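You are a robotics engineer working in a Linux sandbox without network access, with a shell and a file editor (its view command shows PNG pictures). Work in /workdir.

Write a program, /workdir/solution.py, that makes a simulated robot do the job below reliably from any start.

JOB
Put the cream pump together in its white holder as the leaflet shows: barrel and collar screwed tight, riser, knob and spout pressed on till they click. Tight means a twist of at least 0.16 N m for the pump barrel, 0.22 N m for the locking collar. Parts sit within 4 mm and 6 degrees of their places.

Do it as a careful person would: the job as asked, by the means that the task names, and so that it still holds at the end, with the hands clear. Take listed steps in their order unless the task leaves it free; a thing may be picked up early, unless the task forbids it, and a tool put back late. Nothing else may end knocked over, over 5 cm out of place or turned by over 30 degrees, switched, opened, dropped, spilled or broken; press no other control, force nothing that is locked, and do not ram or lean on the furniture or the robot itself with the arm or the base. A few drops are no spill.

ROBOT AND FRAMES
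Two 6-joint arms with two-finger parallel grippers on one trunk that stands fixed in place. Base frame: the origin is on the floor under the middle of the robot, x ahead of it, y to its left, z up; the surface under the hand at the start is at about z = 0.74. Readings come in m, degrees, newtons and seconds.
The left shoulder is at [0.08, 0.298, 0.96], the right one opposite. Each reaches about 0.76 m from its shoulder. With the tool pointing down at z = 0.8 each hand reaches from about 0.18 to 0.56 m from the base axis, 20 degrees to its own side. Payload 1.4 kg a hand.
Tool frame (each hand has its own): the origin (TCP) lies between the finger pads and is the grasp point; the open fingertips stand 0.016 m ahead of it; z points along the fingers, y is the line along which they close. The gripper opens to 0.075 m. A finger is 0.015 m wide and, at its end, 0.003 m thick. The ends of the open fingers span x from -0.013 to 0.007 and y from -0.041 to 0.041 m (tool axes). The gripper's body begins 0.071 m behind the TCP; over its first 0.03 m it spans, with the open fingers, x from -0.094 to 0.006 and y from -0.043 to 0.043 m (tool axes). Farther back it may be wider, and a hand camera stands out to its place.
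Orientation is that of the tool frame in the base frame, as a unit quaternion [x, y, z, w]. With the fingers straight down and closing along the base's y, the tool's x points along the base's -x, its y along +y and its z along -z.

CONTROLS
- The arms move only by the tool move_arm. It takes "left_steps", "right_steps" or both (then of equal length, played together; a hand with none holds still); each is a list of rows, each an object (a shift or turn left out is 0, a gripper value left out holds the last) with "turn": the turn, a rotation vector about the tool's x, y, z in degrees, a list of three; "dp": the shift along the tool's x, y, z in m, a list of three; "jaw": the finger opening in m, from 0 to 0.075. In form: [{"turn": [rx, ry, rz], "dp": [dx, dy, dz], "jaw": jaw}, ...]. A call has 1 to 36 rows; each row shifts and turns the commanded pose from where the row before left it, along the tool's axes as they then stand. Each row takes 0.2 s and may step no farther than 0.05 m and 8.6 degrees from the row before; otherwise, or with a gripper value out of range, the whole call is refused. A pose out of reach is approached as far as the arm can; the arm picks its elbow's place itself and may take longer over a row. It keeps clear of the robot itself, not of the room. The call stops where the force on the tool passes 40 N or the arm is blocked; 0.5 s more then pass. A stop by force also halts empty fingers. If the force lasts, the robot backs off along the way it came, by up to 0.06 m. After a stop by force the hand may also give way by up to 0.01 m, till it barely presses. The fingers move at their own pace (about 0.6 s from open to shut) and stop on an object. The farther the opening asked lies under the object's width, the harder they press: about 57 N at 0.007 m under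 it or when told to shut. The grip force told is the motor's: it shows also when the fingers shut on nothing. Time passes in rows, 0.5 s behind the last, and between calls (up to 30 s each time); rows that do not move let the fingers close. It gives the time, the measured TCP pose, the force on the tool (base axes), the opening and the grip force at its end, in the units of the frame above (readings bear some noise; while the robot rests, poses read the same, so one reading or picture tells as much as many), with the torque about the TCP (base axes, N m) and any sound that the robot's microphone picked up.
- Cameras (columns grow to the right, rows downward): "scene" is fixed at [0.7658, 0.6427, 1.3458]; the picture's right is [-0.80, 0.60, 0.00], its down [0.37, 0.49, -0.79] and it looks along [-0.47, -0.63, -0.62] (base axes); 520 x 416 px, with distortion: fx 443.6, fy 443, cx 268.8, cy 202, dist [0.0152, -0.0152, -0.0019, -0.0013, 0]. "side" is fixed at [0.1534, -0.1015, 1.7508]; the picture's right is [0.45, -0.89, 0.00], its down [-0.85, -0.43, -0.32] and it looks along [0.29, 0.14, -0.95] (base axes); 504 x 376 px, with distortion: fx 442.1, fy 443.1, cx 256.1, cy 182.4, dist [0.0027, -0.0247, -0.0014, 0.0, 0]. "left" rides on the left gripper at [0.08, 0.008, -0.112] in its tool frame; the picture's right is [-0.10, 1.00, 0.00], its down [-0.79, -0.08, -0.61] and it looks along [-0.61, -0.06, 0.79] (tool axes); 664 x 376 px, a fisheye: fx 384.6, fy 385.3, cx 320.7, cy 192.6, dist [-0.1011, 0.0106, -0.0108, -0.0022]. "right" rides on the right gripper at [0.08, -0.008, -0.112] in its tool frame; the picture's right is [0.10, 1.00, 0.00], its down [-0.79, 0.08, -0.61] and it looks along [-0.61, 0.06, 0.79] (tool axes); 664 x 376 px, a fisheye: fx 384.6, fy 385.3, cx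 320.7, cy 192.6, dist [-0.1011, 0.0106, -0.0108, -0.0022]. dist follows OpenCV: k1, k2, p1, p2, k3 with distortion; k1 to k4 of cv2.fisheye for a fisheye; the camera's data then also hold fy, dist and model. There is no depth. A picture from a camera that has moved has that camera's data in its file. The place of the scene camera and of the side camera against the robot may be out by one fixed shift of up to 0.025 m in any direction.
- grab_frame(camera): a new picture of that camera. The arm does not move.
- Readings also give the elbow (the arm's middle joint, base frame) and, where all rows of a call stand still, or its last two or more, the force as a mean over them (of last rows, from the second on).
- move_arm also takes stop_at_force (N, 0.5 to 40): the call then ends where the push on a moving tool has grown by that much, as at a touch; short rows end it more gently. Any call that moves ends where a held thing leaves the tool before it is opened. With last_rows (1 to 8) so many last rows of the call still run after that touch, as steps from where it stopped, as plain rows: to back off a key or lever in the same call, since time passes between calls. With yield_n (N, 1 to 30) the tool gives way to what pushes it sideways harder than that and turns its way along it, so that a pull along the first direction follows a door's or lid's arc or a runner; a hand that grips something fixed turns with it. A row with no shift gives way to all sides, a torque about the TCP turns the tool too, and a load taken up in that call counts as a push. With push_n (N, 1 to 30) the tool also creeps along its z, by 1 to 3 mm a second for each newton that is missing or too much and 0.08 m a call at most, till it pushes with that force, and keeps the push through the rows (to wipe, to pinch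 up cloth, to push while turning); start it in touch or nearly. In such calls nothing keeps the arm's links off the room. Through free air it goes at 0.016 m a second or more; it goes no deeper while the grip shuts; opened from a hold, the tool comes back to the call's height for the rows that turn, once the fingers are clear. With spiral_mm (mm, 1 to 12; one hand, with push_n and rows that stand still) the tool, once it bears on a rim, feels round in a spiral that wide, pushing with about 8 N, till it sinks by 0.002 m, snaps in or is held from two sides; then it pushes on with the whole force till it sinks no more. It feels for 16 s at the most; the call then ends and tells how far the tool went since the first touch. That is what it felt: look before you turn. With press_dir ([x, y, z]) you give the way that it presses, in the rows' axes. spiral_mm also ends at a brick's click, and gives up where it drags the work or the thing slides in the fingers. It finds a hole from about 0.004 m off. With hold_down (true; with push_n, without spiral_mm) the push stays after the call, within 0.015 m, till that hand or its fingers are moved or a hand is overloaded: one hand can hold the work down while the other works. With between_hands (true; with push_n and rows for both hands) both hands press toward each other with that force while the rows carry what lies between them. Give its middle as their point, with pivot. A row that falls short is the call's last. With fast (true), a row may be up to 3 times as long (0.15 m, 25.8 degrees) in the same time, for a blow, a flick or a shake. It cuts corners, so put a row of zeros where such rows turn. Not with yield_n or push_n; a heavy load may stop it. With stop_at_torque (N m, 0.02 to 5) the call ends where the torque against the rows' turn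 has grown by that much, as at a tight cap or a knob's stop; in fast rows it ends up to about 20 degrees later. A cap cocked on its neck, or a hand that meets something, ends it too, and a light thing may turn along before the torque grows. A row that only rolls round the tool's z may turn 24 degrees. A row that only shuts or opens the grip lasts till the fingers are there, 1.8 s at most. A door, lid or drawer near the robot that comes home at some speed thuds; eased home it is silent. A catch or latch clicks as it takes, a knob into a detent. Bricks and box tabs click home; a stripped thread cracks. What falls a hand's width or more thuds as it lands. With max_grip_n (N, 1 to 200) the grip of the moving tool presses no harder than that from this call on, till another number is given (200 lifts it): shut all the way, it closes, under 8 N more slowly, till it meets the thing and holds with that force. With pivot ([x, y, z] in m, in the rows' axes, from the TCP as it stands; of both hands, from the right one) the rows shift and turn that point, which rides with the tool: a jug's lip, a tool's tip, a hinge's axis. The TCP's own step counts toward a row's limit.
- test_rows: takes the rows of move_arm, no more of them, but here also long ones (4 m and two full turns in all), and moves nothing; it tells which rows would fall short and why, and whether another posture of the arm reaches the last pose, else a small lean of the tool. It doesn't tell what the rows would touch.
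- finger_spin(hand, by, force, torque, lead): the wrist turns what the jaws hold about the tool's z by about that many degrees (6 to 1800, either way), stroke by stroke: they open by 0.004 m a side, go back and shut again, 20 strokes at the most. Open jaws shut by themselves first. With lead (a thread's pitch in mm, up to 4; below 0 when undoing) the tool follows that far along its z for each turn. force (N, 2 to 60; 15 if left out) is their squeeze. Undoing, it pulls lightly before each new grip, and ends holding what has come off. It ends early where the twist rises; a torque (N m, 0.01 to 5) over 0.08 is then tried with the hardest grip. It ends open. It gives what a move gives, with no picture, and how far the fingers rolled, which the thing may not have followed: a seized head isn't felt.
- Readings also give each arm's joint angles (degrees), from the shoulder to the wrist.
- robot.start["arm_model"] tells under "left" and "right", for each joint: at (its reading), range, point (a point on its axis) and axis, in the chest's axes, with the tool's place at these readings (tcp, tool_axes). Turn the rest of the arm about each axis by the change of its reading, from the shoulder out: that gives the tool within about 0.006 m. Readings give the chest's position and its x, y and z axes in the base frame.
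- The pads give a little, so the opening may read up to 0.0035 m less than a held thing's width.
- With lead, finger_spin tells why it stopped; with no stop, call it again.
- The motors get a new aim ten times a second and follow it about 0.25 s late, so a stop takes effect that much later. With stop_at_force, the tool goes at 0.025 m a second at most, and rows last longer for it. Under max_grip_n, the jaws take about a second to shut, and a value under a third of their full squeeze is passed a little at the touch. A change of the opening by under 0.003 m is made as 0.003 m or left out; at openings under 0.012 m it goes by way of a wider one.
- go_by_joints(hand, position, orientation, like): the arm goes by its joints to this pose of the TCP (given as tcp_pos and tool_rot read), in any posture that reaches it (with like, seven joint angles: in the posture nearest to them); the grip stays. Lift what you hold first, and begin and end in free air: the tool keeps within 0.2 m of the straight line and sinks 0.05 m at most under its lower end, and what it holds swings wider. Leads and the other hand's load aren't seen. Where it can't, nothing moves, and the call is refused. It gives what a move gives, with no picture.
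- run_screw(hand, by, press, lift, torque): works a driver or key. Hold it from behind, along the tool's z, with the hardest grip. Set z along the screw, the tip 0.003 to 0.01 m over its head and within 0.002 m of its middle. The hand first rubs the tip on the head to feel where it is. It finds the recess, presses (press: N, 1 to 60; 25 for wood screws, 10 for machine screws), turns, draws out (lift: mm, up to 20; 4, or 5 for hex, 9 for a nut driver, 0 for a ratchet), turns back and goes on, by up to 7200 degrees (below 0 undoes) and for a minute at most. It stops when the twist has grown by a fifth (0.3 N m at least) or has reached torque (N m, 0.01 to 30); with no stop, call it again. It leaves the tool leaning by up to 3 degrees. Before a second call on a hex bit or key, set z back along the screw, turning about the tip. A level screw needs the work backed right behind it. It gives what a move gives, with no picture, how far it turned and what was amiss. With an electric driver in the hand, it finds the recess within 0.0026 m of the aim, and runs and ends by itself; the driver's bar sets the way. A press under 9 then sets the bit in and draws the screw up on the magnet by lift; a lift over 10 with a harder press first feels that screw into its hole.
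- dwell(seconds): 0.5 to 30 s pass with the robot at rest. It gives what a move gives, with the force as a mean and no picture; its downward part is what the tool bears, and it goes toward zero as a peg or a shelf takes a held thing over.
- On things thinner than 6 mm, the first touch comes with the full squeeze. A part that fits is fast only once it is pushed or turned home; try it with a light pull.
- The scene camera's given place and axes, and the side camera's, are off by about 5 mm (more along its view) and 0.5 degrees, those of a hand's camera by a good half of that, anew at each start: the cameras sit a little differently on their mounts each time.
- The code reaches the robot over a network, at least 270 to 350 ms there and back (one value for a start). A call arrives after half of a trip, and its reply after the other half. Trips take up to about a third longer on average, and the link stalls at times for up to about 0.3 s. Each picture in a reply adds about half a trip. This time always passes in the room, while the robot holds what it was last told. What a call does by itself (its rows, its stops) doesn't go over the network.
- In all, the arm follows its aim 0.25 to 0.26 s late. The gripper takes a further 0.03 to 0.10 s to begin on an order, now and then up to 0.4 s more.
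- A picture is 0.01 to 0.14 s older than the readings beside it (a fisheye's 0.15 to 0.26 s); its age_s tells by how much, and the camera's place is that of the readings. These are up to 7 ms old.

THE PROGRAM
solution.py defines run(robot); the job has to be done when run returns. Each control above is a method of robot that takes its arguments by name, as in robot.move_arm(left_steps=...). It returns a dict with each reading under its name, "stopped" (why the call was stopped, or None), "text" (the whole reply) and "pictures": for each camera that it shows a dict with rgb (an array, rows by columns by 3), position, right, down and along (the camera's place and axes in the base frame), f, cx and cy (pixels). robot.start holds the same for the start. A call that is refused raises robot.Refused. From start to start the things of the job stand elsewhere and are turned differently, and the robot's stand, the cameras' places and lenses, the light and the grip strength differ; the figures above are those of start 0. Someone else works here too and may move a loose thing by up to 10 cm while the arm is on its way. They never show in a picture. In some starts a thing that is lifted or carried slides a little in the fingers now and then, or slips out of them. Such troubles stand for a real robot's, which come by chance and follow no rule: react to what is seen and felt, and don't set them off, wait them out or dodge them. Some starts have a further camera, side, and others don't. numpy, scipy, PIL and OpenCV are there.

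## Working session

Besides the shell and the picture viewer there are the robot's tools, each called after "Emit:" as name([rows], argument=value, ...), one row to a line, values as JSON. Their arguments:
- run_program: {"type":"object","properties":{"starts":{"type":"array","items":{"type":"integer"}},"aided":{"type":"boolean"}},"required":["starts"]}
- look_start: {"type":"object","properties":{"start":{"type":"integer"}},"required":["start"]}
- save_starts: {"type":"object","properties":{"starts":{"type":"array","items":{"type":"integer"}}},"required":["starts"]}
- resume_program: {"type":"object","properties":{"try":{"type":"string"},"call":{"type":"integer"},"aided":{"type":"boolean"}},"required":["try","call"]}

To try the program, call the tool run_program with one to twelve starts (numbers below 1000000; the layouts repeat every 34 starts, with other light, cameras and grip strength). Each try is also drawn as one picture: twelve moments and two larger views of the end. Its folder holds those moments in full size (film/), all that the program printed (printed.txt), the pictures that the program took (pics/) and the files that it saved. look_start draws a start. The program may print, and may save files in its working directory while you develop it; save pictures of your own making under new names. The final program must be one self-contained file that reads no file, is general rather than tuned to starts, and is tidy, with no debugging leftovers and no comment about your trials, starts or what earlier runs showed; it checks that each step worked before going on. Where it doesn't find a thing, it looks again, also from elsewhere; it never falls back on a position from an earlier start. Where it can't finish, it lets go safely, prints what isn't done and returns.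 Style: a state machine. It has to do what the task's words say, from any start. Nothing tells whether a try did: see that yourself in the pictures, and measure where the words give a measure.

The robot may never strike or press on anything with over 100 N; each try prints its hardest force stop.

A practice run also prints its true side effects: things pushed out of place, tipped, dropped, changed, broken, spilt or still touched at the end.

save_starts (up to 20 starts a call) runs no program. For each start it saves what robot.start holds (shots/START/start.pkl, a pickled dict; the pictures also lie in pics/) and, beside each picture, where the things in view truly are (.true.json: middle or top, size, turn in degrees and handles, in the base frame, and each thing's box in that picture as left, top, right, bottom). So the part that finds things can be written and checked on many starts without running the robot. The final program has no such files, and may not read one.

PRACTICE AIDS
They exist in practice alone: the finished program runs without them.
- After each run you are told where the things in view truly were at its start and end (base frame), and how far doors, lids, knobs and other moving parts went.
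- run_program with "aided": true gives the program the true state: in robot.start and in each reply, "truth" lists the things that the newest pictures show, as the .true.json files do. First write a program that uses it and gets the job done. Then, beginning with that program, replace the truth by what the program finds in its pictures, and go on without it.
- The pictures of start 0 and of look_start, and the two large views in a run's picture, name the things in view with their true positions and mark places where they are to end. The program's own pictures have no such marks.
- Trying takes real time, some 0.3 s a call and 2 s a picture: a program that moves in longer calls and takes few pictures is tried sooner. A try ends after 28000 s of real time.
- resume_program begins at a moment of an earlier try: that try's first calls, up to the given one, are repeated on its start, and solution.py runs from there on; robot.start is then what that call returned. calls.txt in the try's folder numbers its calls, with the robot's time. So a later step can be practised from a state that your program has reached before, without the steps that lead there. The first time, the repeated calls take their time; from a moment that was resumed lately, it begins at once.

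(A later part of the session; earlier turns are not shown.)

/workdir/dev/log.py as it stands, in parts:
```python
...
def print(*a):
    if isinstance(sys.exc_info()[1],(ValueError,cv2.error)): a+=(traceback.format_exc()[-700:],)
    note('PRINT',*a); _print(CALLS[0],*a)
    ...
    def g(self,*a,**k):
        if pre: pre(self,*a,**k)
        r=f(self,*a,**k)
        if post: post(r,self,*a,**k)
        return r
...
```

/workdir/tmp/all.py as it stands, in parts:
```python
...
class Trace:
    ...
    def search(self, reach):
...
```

```bash
cd /workdir && sed -n 1,165p src/30_belief.py
```

```text
# ---------------------------------------------------------------------------------------------
# What the robot believes: a tree of uncertain frames under one Kalman filter.
# ---------------------------------------------------------------------------------------------

def spread(turn, shift):
    """Standard deviations of a twist, from degrees and millimetres (one value or three each)."""
    return np.r_[np.broadcast_to(turn, 3) * DEG, np.broadcast_to(shift, 3) * MM]


def seen(origin, target):
    return inverse(origin.pose()) @ target.pose()


class Belief:
    def __init__(self):
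        self.covariance = np.zeros((0, 0))
        self.members = []

    def enrol(self, member, deviations):
        size = len(self.covariance)
        self.covariance = np.pad(self.covariance, (0, len(deviations)))
        self.covariance[size:, size:] = np.diag(np.square(deviations))
        self.members.append(member)
        return slice(size, size + len(deviations))

    def dismiss(self, count):
        """Forgets the members that came last."""
        del self.members[len(self.members) - count:]
        size = self.members[-1].part.stop
        self.covariance = self.covariance[:size, :size].copy()

    def rewrite(self, part, rows, noise):
        """Makes a part of the state a linear function of the old state, plus noise."""
        self.covariance[part] = rows @ self.covariance
        self.covariance[:, part] = self.covariance @ rows.T
        self.covariance[part, part] += noise

    def rows(self, part):
        return np.eye(part.stop - part.start, len(self.covariance), part.start)

    @staticmethod
    def between(origin, target):
        """The pose of one frame in another, and how it depends on the state."""
        relative = seen(origin, target)
        return relative, target.jacobian() - adjoint(inverse(relative)) @ origin.jacobian()

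    def constrain(self, rows, deviation):
        """Takes in that these functions of the state are right to within `deviation`."""
        cross = self.covariance @ rows.T
        self.covariance -= cross @ np.linalg.solve(rows @ cross + deviation ** 2 * np.eye(len(rows)), cross.T)

    def observe(self, pairs, fits, slack, wobble):
        """Takes in fits of one frame's pose in another. `slack` is the covariance of what the fits
        may be wrong by, and `wobble` one of the state that is added if they come as a surprise."""
        information = block_diag(*(fit.information for fit in fits))
        rows = np.vstack([self.between(*pair)[1] for pair in pairs])

        def misses():
            return np.concatenate([to_twist(inverse(seen(*pair)) @ fit.relative)
                                   for pair, fit in zip(pairs, fits)])

        for scale in (0, 1, 4, 16):
            cross = (self.covariance + scale * wobble) @ rows.T
            gain = np.linalg.solve(np.eye(len(rows)) + information @ (rows @ cross + slack), information)
            if misses() @ gain @ misses() < 10 + 1.5 * len(rows):
                break
        moved = np.zeros(len(cross))
        for _ in range(2):
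            step = cross @ gain @ (misses() + rows @ moved) - moved
            moved += step
            for member in self.members:
                member.nudge(step[member.part])
        shrink = cross @ gain @ cross.T
        self.covariance += scale * wobble - (shrink + shrink.T) / 2


class Frame:
    def __init__(self, belief, parent, local, deviations):
        self.belief, self.parent, self.local = belief, parent, local
        self.part = belief.enrol(self, deviations)

    def pose(self):
        return self.parent.pose() @ self.local if self.parent else self.local

    def jacobian(self):
        rows = self.belief.rows(self.part)
        return rows + adjoint(inverse(self.local)) @ self.parent.jacobian() if self.parent else rows

    def nudge(self, step):
        self.local = self.local @ from_twist(step)

    def reset(self, parent, local):
        """Puts the frame somewhere new and forgets what was known of it."""
        self.parent, self.local = parent, local
        self.belief.rewrite(self.part, 0 * self.belief.rows(self.part), 0)

    def attach(self, parent):
        """Hands the frame over to another parent where it stands."""
        local, rows = (self.belief.between(parent, self) if parent
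                       else (self.pose(), self.jacobian()))
        self.parent, self.local = parent, local
        self.belief.rewrite(self.part, rows, 0)

    def turn_axes(self, turn):
        self.local = self.local @ turn
        self.belief.rewrite(self.part, adjoint(inverse(turn)) @ self.belief.rows(self.part), 0)

    def unseen_move(self, deviations, pivot):
        """The covariance of a move told in the axes of `pivot`, a pose in the base frame."""
        rates = self.belief.rows(self.part).T @ adjoint(inverse(self.pose()) @ pivot) * deviations
        return rates @ rates.T

    def loosen(self, deviations, pivot):
        self.belief.covariance += self.unseen_move(deviations, pivot)


class Thing(Frame):
    def __init__(self, belief, name, shape):
        super().__init__(belief, None, np.eye(4), np.zeros(6))
        self.name, self.shape, self.known, self.missed_at = name, shape, False, []

    def lose(self):
        """It isn't where it was believed to be."""
        self.missed_at.append(self.pose())
        self.reset(None, self.pose())
        self.known = False

    def centre(self):
        return carry(self.pose(), self.shape.centre)

    def landmarks(self):
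        return carry(self.pose(), self.shape.skin[::1 + len(self.shape.skin) // 30])

    def doubt(self, turn, shift):
        """Allows for a move about the thing's centre (degrees and millimetres, base axes)."""
        self.loosen(spread(turn, shift), shifted(*self.centre()))

    def straighten(self):
        """Turns the axes of a round thing about its own z so that x is level."""
        place = self.pose()
        if self.shape is BALL:
            self.turn_axes(about(BALL.centre, pose(place[:3, :3].T)))
        elif self.shape in SYMMETRIC:
            self.turn_axes(turned(EZ, np.arctan2(-place[2, 0], place[2, 1])))

    def held(self):
        return isinstance(self.parent, Hand)

    def height_doubt(self):
        return np.sqrt(np.diag(self.belief.covariance)[self.part][5])

    def wobble(self):
        """A small move that may have come about unseen."""
        if self.held():
            return self.unseen_move(spread((0.5, 1.5, 0.5), (0.7, 0.1, 0.7)), self.parent.pose())
        return self.unseen_move(spread((0.3, 0.3, 1), (1, 1, 0.3)) * (self.shape is not HOLDER), shifted(*self.centre()))


# The arm: swing about the upright, shoulder, elbow, wrist pitch, wrist yaw and roll.
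SHOULDER_OUT, UPPER_ARM, FOREARM, WRIST = 0.02, 0.264, np.hypot(0.06, 0.245), 0.0741
AXES = (2, 1, 1, 1, 0, 2)
ELBOW_BEND = np.arctan2(0.06, 0.245)
TOOL = np.array([0.044, 0, 0.1663])
LOWEST = np.array([-148, -88, 14, -85, -85, -118]) * DEG
HIGHEST = np.array([148, 118, 175, 85, 85, 118]) * DEG
```

```bash
cd /workdir && awk '$1>=590 && $1<=700' runs/051_start123/notes.txt | cut -c1-150 | head -50; cd dev; python view.py 051_start123 675,678,692,693,709,710,768,769 cover
```

```text
592     look r body 0.63/5 cover 0.70/228 [ -0.5   0.2   0.1  -1.1  -4.3 157.3]
593     look l body 0.64/27 cover 0.63/111 [ -0.4   0.    0.1  -1.2  -4.2 156.9]
595     look r body 0.64/7 cover 0.70/228 [  0.1   0.4   0.   -1.3  -0.9 158.9]
596     look l body 0.62/27 cover 0.57/109 [  0.1   0.4   0.1  -1.3  -0.8 159. ]
599   < align None [-0.   0.2 -0.   0.  -0.3 62.8] strain [-0.1 -0.1 -0.1] F [-0. -0. -0.] gap 55.4
599   < offer None [-0.   0.2 -0.   0.  -0.3 62.8] strain [-0.1 -0.1 -0.1] F [-0. -0. -0.] gap 55.4
606   > peck [ 0.1 -0.6 -0.2  0.8  0.2 29.5] strain [ 0.2 -0.6  4.2] F [-1.  1.  8.] gap 55.6
611     look r body 0.67/6 cover 0.74/194 [ -0.1  -0.2   0.1  -0.7  -0.7 127.7]
612     look l body 0.63/27 cover 0.58/90 [  0.1  -1.3  -0.2   0.2  -0.1 127.8]
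615   < align None [ 0.  -0.2  0.2 -1.  -1.2 33.4] strain [-0.5  0.5 -0. ] F [-1. -0. -2.] gap 55.4
617   < peck True [ 0.4 -0.4 -0.   0.7  0.7 27.5] strain [ 1.2 -1.5  3.5] F [3. 3. 7.] gap 55.6
618   > peck [ 0.4 -0.4 -0.   0.9  0.3 25.9] strain [ 0.8 -1.7  4.4] F [0. 0. 8.] gap 55.4
620     look r body 0.64/6 cover 0.75/188 [  0.4  -4.3   0.1  -0.6  -1.  125.1]
621     look l body 0.63/27 cover 0.57/92 [  0.5  -4.7   0.1   0.1  -0.9 125.5]
625     look r body 0.56/6 cover 0.75/187 [  0.3   0.1  -0.   -1.   -0.3 126.6]
626     look l body 0.64/27 cover 0.59/89 [  0.4  -0.   -0.1  -0.4  -0.3 127. ]
628     look r body 0.59/6 cover 0.74/187 [  0.3  -0.1  -0.1  -0.5  -0.2 126.4]
629     look l body 0.64/27 cover 0.59/90 [  0.4  -0.2  -0.1  -0.4  -0.2 126.5]
630   < align None [ 0.2 -0.3  0.   0.   0.4 30.4] strain [0.1 0.  0.3] F [-3. -1.  4.] gap 55.4
631   < peck True [-0.  -0.1 -0.3  0.9  0.5 23.8] strain [ 0.5 -0.9  1.9] F [-4.  0.  6.] gap 55.4
634   > peck [ 0.2 -0.2 -0.1  0.6  0.4 17.3] strain [ 0.3 -0.6  5. ] F [ 1.  2. 16.] gap 55.4
636     look r body 0.65/7 cover 0.18/154 [  0.3  -0.1  -0.1  -0.6  -0.8 114.8]
637     look l body 0.64/27 cover 0.33/78 [  0.2  -0.1  -0.   -0.6  -0.8 114.8]
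641     look r body 0.60/7 cover 0.17/154 [  0.    0.   -0.   -0.6  -0.9 114.4]
642     look l body 0.63/27 cover 0.34/79 [  0.    0.   -0.   -0.6  -0.9 114.4]
646     look r body 0.61/7 cover 0.18/165 [  0.    0.   -0.1  -0.8  -0.4 115.1]
647     look l body 0.63/27 cover 0.33/83 [  0.    0.   -0.1  -0.9  -0.4 115.1]
648   < align None [-0.   0.  -0.  -0.   0.4 19.4] strain [ 0.2  0.  -0.2] F [-5. -1. -1.] gap 55.4
672   < peck False [-0.2  0.5  0.2  0.3  0.8 19.8] strain [1.5 1.5 7.7] F [-1.  0. 15.] gap 55.3
672   < lower False [-0.2  0.5  0.2  0.3  0.8 19.8] strain [1.5 1.5 7.7] F [-1.  0. 15.] gap 55.3
675     look r cover 0.23/224 [-178.1   -0.1   22.1    1.9   -0.1   19.3]
676     look r body 0.12/9 cover 0.72/211 [ -0.3 -15.1   0.5  -0.2   3.2 161.7]
677   < watch left True
678     look l body 0.36/21 cover 0.64/106 [  0.4 -15.1   0.4  -0.1   3.9 160.6]
682     look r body 0.01/5 cover 0.71/211 [ -0.6  -0.6   0.4   0.5  -1.  156.1]
683     look l body 0.34/21 cover 0.60/102 [ -0.5  -0.4   0.4   1.4   0.5 156.6]
685     look r body 0.59/4 cover 0.69/212 [ -0.3   0.   -2.1   0.    1.9 157.1]
686     look l body 0.30/19 cover 0.60/101 [ -0.3   0.1  -2.1   0.1   2.  157.1]
690     look r body 0.43/4 cover 0.70/212 [  0.4   0.1   0.1  -1.2   0.5 159.5]
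691     look l body 0.30/19 cover 0.58/100 [  0.3   0.1   0.   -1.2   0.4 159.3]
694   < align None [ 0.2  0.   0.2 -0.1  0.8 62.5] strain [ 0.3  0.1 -0.2] F [-1.  0. -3.] gap 55.3
694   < offer None [ 0.2  0.   0.2 -0.1  0.8 62.5] strain [ 0.3  0.1 -0.2] F [-1.  0. -3.] gap 55.3
696   > peck [ 1.3  0.8  0.2 -2.3  3.3 56.7] strain [2.3 2.  4.5] F [1. 0. 4.] gap 55.3
```

View /workdir/tmp/a.png

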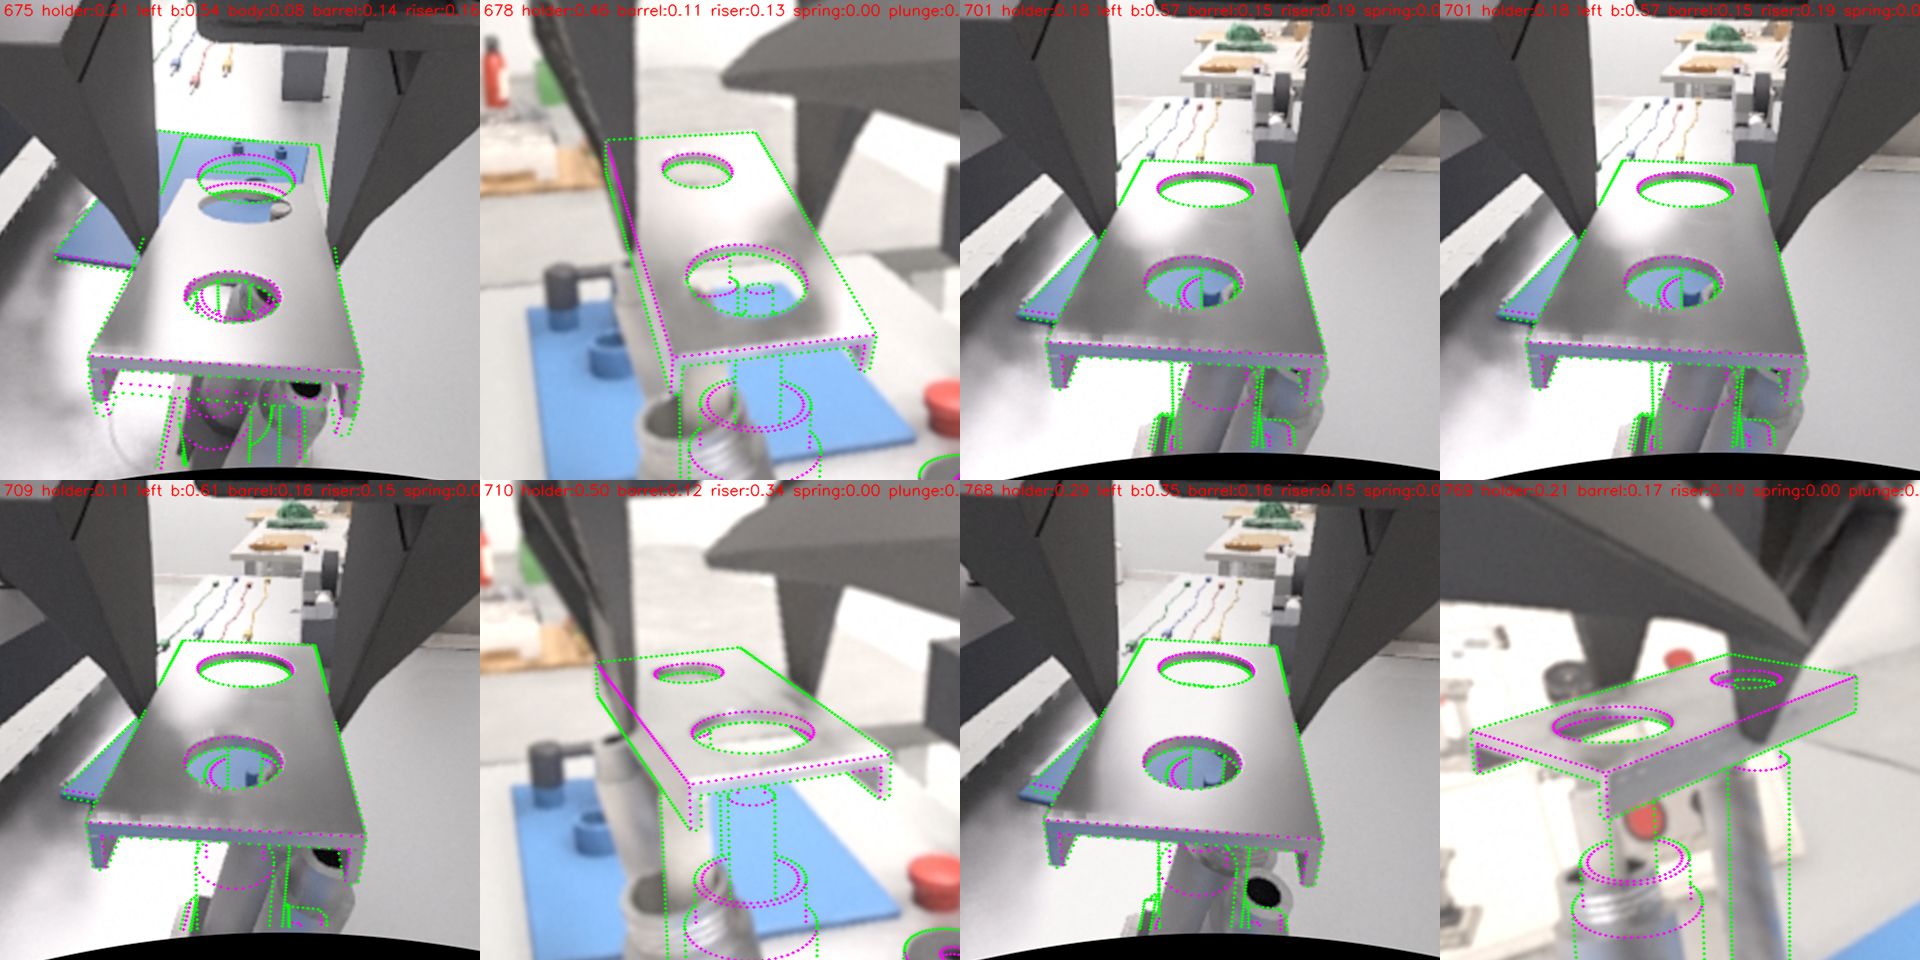

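```bash
cd /workdir && awk '$1>=837 && $1<=1120' runs/051_start123/notes.txt | grep -v "      [a-z]" | grep -v "    look" | cut -c1-150 | head -40; for d in runs/03[57]_start* runs/041_start* runs/051_start*; do echo -n "${d:5:3}_${d:14} "; awk '/== insert cover/{f=1} /== advance cover/{f=0} f&&/[<>] peck|< lower/{s=$0; sub(/\].*/,"",s); n=split(s,a," "); printf "%s%s:%s@%s ",($2==">"?">":""),($2==">"?"":substr($3,1,1) substr($4,1,1)),a[n],$1} END{print ""}' $d/notes.txt; done | grep ">" | cut -c1-260
```

```text
837 PRINT Setback: the cover does not go in.
837 == recover cover t=1382 cpu=155 mem=369
841 PRINT Setback: the right hand met something.
841 == recover cover t=1395 cpu=155 mem=369
855 == survey cover t=1412 cpu=156 mem=369
894 == plan cover t=1523 cpu=164 mem=369
894   plan cover [ 495. -505.  747.] t3 y80 | right cost 2.5 at [3. 0. 8.] tilt 3>0 seat
894 == fetch cover t=1523 cpu=165 mem=387
902   < grip strain [ 0.7 -0.3 -1.4] F [-6.  4.  1.] gap 55.6 off [ 0.  -0.   0.   0.2  0.   1.3]
904 == insert cover t=1543 cpu=166 mem=387
908   < watch left True
921   < align None [-0.1  0.1  0.5 -0.5 -0.  62.4] strain [-0.6  0.7 -0. ] F [-4. -2. -2.] gap 55.6
921   < offer None [-0.1  0.1  0.5 -0.5 -0.  62.4] strain [-0.6  0.7 -0. ] F [-4. -2. -2.] gap 55.6
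923   > peck [ 1.8  0.1  0.4 -1.1  8.4 56.3] strain [7.3 1.6 4.4] F [3. 1. 9.] gap 55.6
937   < align None [ 0.1  0.2 -0.  -0.4  0.2 61. ] strain [-0.4  0.2  0.2] F [ 2.  3. -1.] gap 55.6
940   < peck True [ 0.2 -0.9  0.2  3.1 -3.2 54.5] strain [-0.7 -3.2  3.4] F [-4. -3.  1.] gap 55.6
941   > peck [ 0.5 -1.4  0.1  4.8 -2.7 53.5] strain [-0.3 -4.8  5. ] F [2. 1. 4.] gap 55.6
954   < align None [ 0.1  0.1 -0.1 -0.1  0.1 58.7] strain [0. 0. 0.] F [4. 3. 1.] gap 55.6
963   < peck True [ 1.  -1.5 -0.   0.8 -0.2 52.2] strain [ 1.3 -5.3  3.6] F [1. 1. 7.] gap 55.6
964   > peck [ 1.7 -2.   0.   1.5  3.  50.8] strain [ 4.3 -5.7  4.8] F [1. 1. 9.] gap 55.6
981   < align None [ 0.  -0.1  0.1  0.5  0.2 55.1] strain [ 0.1 -0.2 -0.1] F [4. 3. 2.] gap 55.6
1005   < peck False [ 1.4 -0.5  0.7  1.3 -1.6 51.2] strain [ 2.4 -0.9  5.3] F [ 1.  2. 10.] gap 55.6
1005   < lower False [ 1.4 -0.5  0.7  1.3 -1.6 51.2] strain [ 2.4 -0.9  5.3] F [ 1.  2. 10.] gap 55.6
1010   < watch left True
1022   < align None [ 0.  -0.  -0.1 -0.4  0.2 62.9] strain [ 0.1  0.2 -0.1] F [4. 2. 0.] gap 55.6
1022   < offer None [ 0.  -0.  -0.1 -0.4  0.2 62.9] strain [ 0.1  0.2 -0.1] F [4. 2. 0.] gap 55.6
1032   > peck [ 0.5 -0.6 -0.2  0.1  0.6 29.4] strain [-0.1 -0.1  4.9] F [-5. -3.  4.] gap 55.6
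1047   < align None [ 0.2  0.2 -0.2  0.2  0.4 34.6] strain [ 0.2 -0.1  0.2] F [-1. -0. -3.] gap 55.6
1048   < peck True [-0.1  0.   0.2  0.3  0.2 26.4] strain [ 0.3 -0.3  2.2] F [-1.  1.  2.] gap 55.6
1056   < lower True [-0.2 -0.1  0.3  0.5  0.6  1.1] strain [ 0.5 -0.4  3.2] F [-0. -1.  2.] gap 55.6
1056 == fasten cover t=1754 cpu=179 mem=387
1056 == check cover t=1754 cpu=179 mem=387
1060   < measure True [-1.5  9.2  1.1 -1.  -0.2  0.3] strain [ 0.   0.2 -0.4] F [ 1. -1. -2.] gap 66.8
1060 == advance cover t=1758 cpu=179 mem=387
1060 PRINT The cover is in place.
1060 == plan collar t=1758 cpu=179 mem=387
1060   plan collar [ 252. -218.  749.] t1 y-65 | right cost 2.5 at [ 0.  0. 12.] tilt 1>0 seat
1060 == fetch collar t=1758 cpu=179 mem=387
1070   < grip strain [0.6 1.2 0.6] F [ 1. -1.  1.] gap 47.9 off [ 0.1  0.1 -0.2  0.5 -0.5 -1.5]
1072 == insert collar t=1780 cpu=181 mem=387
035_61 >:46.7@661 pT:44.@675 >:16.8@683 pT:15.5@701 >:14.2@702 pT:9.8@719 lT:1.@722 
035_62 >:34.4@478 pT:30.2@486 >:17.9@490 pT:14.3@510 lT:1.3@514 
035_67 >:31.4@459 pT:28.7@484 >:4.@490 pT:2.2@505 lT:1.7@506 
035_73 >:26.8@531 pT:26.8@548 >:21.9@550 pT:20.1@566 lT:0.9@571 
035_77 >:32.5@530 pT:29.7@551 lT:3.@558 
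035_79 >:31.1@641 pT:27.7@648 lT:2.@654 
035_82 >:30.9@508 pT:27.3@525 >:15.@529 pF:13.1@572 lF:13.1@572 >:30.4@671 pT:26.8@688 lT:2.@695 
037_84 >:17.6@500 pT:13.5@514 lT:1.3@517 
037_87 >:31.2@560 pT:26.8@581 lT:1.@587 
037_90 >:41.7@499 pT:38.2@519 >:30.3@521 pT:28.3@534 lT:0.8@543 
037_92 >:16.7@592 pT:13.3@607 lT:2.4@610 
037_95 >:31.@625 pT:29.5@639 >:26.@641 pT:20.6@658 >:17.@660 pT:13.7@683 lT:1.@687 
037_99 >:54.3@511 pT:52.5@529 lT:1.4@543 
041_102 >:31.@427 pT:28.3@442 >:15.8@446 pF:16.@482 lF:16.@482 >:30.8@507 pT:28.1@529 lT:1.7@537 
041_103 >:14.9@524 pT:12.4@532 lT:0.6@536 
041_104 >:32.2@483 pT:27.3@496 lT:1.5@503 
041_105 >:42.5@583 pT:38.5@601 >:16.7@607 pT:14.7@614 lT:1.2@618 
041_107 >:26.@487 pT:23.3@497 lT:1.3@504 
041_111 >:15.8@508 pT:14.1@520 lT:1.5@524 
041_129 >:30.3@698 pT:27.2@712 >:17.1@716 pT:13.8@724 lT:1.4@728 
041_133 >:29.6@501 pT:26.4@519 lT:1.1@526 
051_109 >:31.8@446 pT:27.5@460 lT:1.3@467 
051_110 >:31.@535 pT:29.1@553 >:25.@555 pT:21.5@569 >:17.6@571 pT:15.5@589 lT:2.2@593 
051_114 >:41.3@522 pT:38.@549 >:28.5@553 pT:28.@571 lT:-0.1@578 
051_115 >:31.3@662 pT:28.9@679 >:25.4@681 pT:20.7@698 lT:0.7@702 
051_122 >:30.5@468 pT:29.@485 lT:1.4@495 
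051_123 >:29.5@606 pT:27.5@617 >:25.9@618 pT:23.8@631 >:17.3@634 pF:19.8@672 lF:19.8@672 >:56.7@696 pT:55.2@712 >:54.3@713 pF:55.9@750 lF:55.9@750 >:48.2@774 pT:55.@793 >:54.@794 pF:56.@834 lF:56.@834 >:56.3@923 pT:54.5@940 >:53.5@941 pT:52.2@963 >:50.8@964 pF
051_125 >:30.8@545 pT:29.4@565 >:19.1@569 pT:15.9@585 lT:2.1@589 
051_130 >:17.9@494 pT:13.2@508 lT:1.5@511 
051_132 >:30.@458 pT:27.4@474 lT:1.6@482 
```

```bash
cd /workdir/dev && cat > c8.py <<'EOF'
import glob,re,numpy as np
def nums(s): return [np.array(g.split(),float) for g in re.findall(r'\[([^\]]*)\]',s)]
rows=[]
for f in sorted(glob.glob('../runs/03[57]_start*/notes.txt')+glob.glob('../runs/0[45]1_start*/notes.txt')):
    N=[l for l in open(f) if re.search(r'[<>] (peck|lower|align)|== insert',l)]; part=''
    for i,l in enumerate(N):
        if '== insert' in l: part=l.split()[3]
        if '< peck' in l:
            j=max(k for k in range(i) if '> peck' in N[k]); a=N[i-1]; nx=N[i+1]
            h0=nums(N[j])[0][5]; ha=nums(a)[0][5]; h=nums(l)[0][5]; s=nums(l)[1]; hn=nums(nx)[0][5]
            real='False' if 'False' in l else 'real' if 'lower True' in nx or hn<h0-7.5 else 'FAKE'
            rows.append((part,real,f[8:11]+f[17:-10],h0,ha,h,s[2],int(l.split()[0])-int(a.split()[0]),hn))
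for part in sorted({r[0] for r in rows}):
    R=[r for r in rows if r[0]==part]; g=[r for r in R if r[1]=='real']
    print(part,len(R),'real',len(g),'strain',np.sort([r[6] for r in g]),'pecks',[r[7] for r in g])
    for r in R:
        if r[1]!='real': print('   ',*r[1:])
EOF
python c8.py
```

```text
collar 5 real 5 strain [0.2 0.8 2.2 2.5 2.6] pecks [1, 1, 1, 1, 1]
cover 59 real 42 strain [-3.7 -1.9  0.2  0.5  0.6  0.7  0.8  0.8  0.9  1.1  1.2  1.2  1.2  1.3
  1.7  1.8  1.8  1.8  1.8  1.8  1.8  1.9  1.9  2.1  2.1  2.2  2.2  2.2
  2.3  2.3  2.3  2.4  2.5  2.6  2.7  2.8  2.9  3.   3.1  3.2  3.3  3.4] pecks [1, 1, 1, 12, 8, 1, 1, 2, 1, 1, 2, 1, 2, 1, 1, 1, 1, 7, 1, 2, 3, 1, 1, 1, 1, 1, 1, 1, 2, 5, 1, 1, 9, 1, 1, 3, 1, 1, 5, 1, 2, 1]
    FAKE 03561 16.8 21.4 15.5 3.4 4 14.2
    FAKE 03573 26.8 31.6 26.8 3.5 1 21.9
    False 03582 15.0 21.6 13.1 3.7 24 13.1
    FAKE 03795 31.0 35.1 29.5 3.3 1 26.0
    False 041102 15.8 21.2 16.0 4.7 24 16.0
    FAKE 051110 31.0 35.7 29.1 3.1 1 25.0
    FAKE 051110 25.0 29.8 21.5 0.9 1 17.6
    FAKE 051115 31.3 40.9 28.9 2.4 1 25.4
    FAKE 051123 29.5 33.4 27.5 3.5 2 25.9
    False 051123 17.3 19.4 19.8 7.7 24 19.8
    FAKE 051123 56.7 62.6 55.2 3.3 1 54.3
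    False 051123 54.3 59.5 55.9 6.7 24 55.9
    FAKE 051123 48.2 54.9 55.0 3.2 1 54.0
    False 051123 54.0 58.3 56.0 7.0 24 56.0
    FAKE 051123 56.3 61.0 54.5 3.4 3 53.5
    FAKE 051123 53.5 58.7 52.2 3.6 9 50.8
    False 051123 50.8 55.1 51.2 5.3 24 51.2
first 1 real 1 strain [3.1] pecks [1]
knob 4 real 4 strain [-0.4  0.3  1.1  1.3] pecks [1, 1, 1, 3]
plunger 3 real 3 strain [0.8 1.3 2.2] pecks [1, 1, 1]
second 1 real 1 strain [2.9] pecks [1]
spout 27 real 22 strain [-0.1 -0.1  0.1  0.6  0.7  0.8  0.8  0.9  0.9  1.1  1.1  1.2  1.5  1.6
  1.8  2.   2.3  2.3  2.5  2.6  2.6  3.5] pecks [2, 3, 2, 1, 1, 1, 2, 2, 2, 1, 1, 2, 3, 1, 1, 1, 1, 1, 1, 1, 15, 1]
    False 03567 11.2 18.6 10.9 4.3 24 10.9
    False 03787 9.7 13.9 9.7 5.3 24 9.7
    False 03787 9.2 15.0 10.0 5.7 24 10.0
    FAKE 03787 11.3 16.6 8.9 3.0 23 7.0
    False 051113 11.1 15.0 10.7 4.5 24 10.7
spring 14 real 10 strain [-3.2  0.   0.1  0.9  1.4  1.9  2.2  2.4  2.4  2.7] pecks [1, 1, 23, 1, 1, 1, 2, 1, 7, 1]
    False 03579 85.2 90.7 81.5 4.3 24 81.5
    False 051123 88.4 92.7 90.6 7.3 24 90.6
    FAKE 051123 91.1 96.5 89.3 3.4 11 87.6
    FAKE 051130 89.5 94.4 87.7 2.8 2 87.2
```

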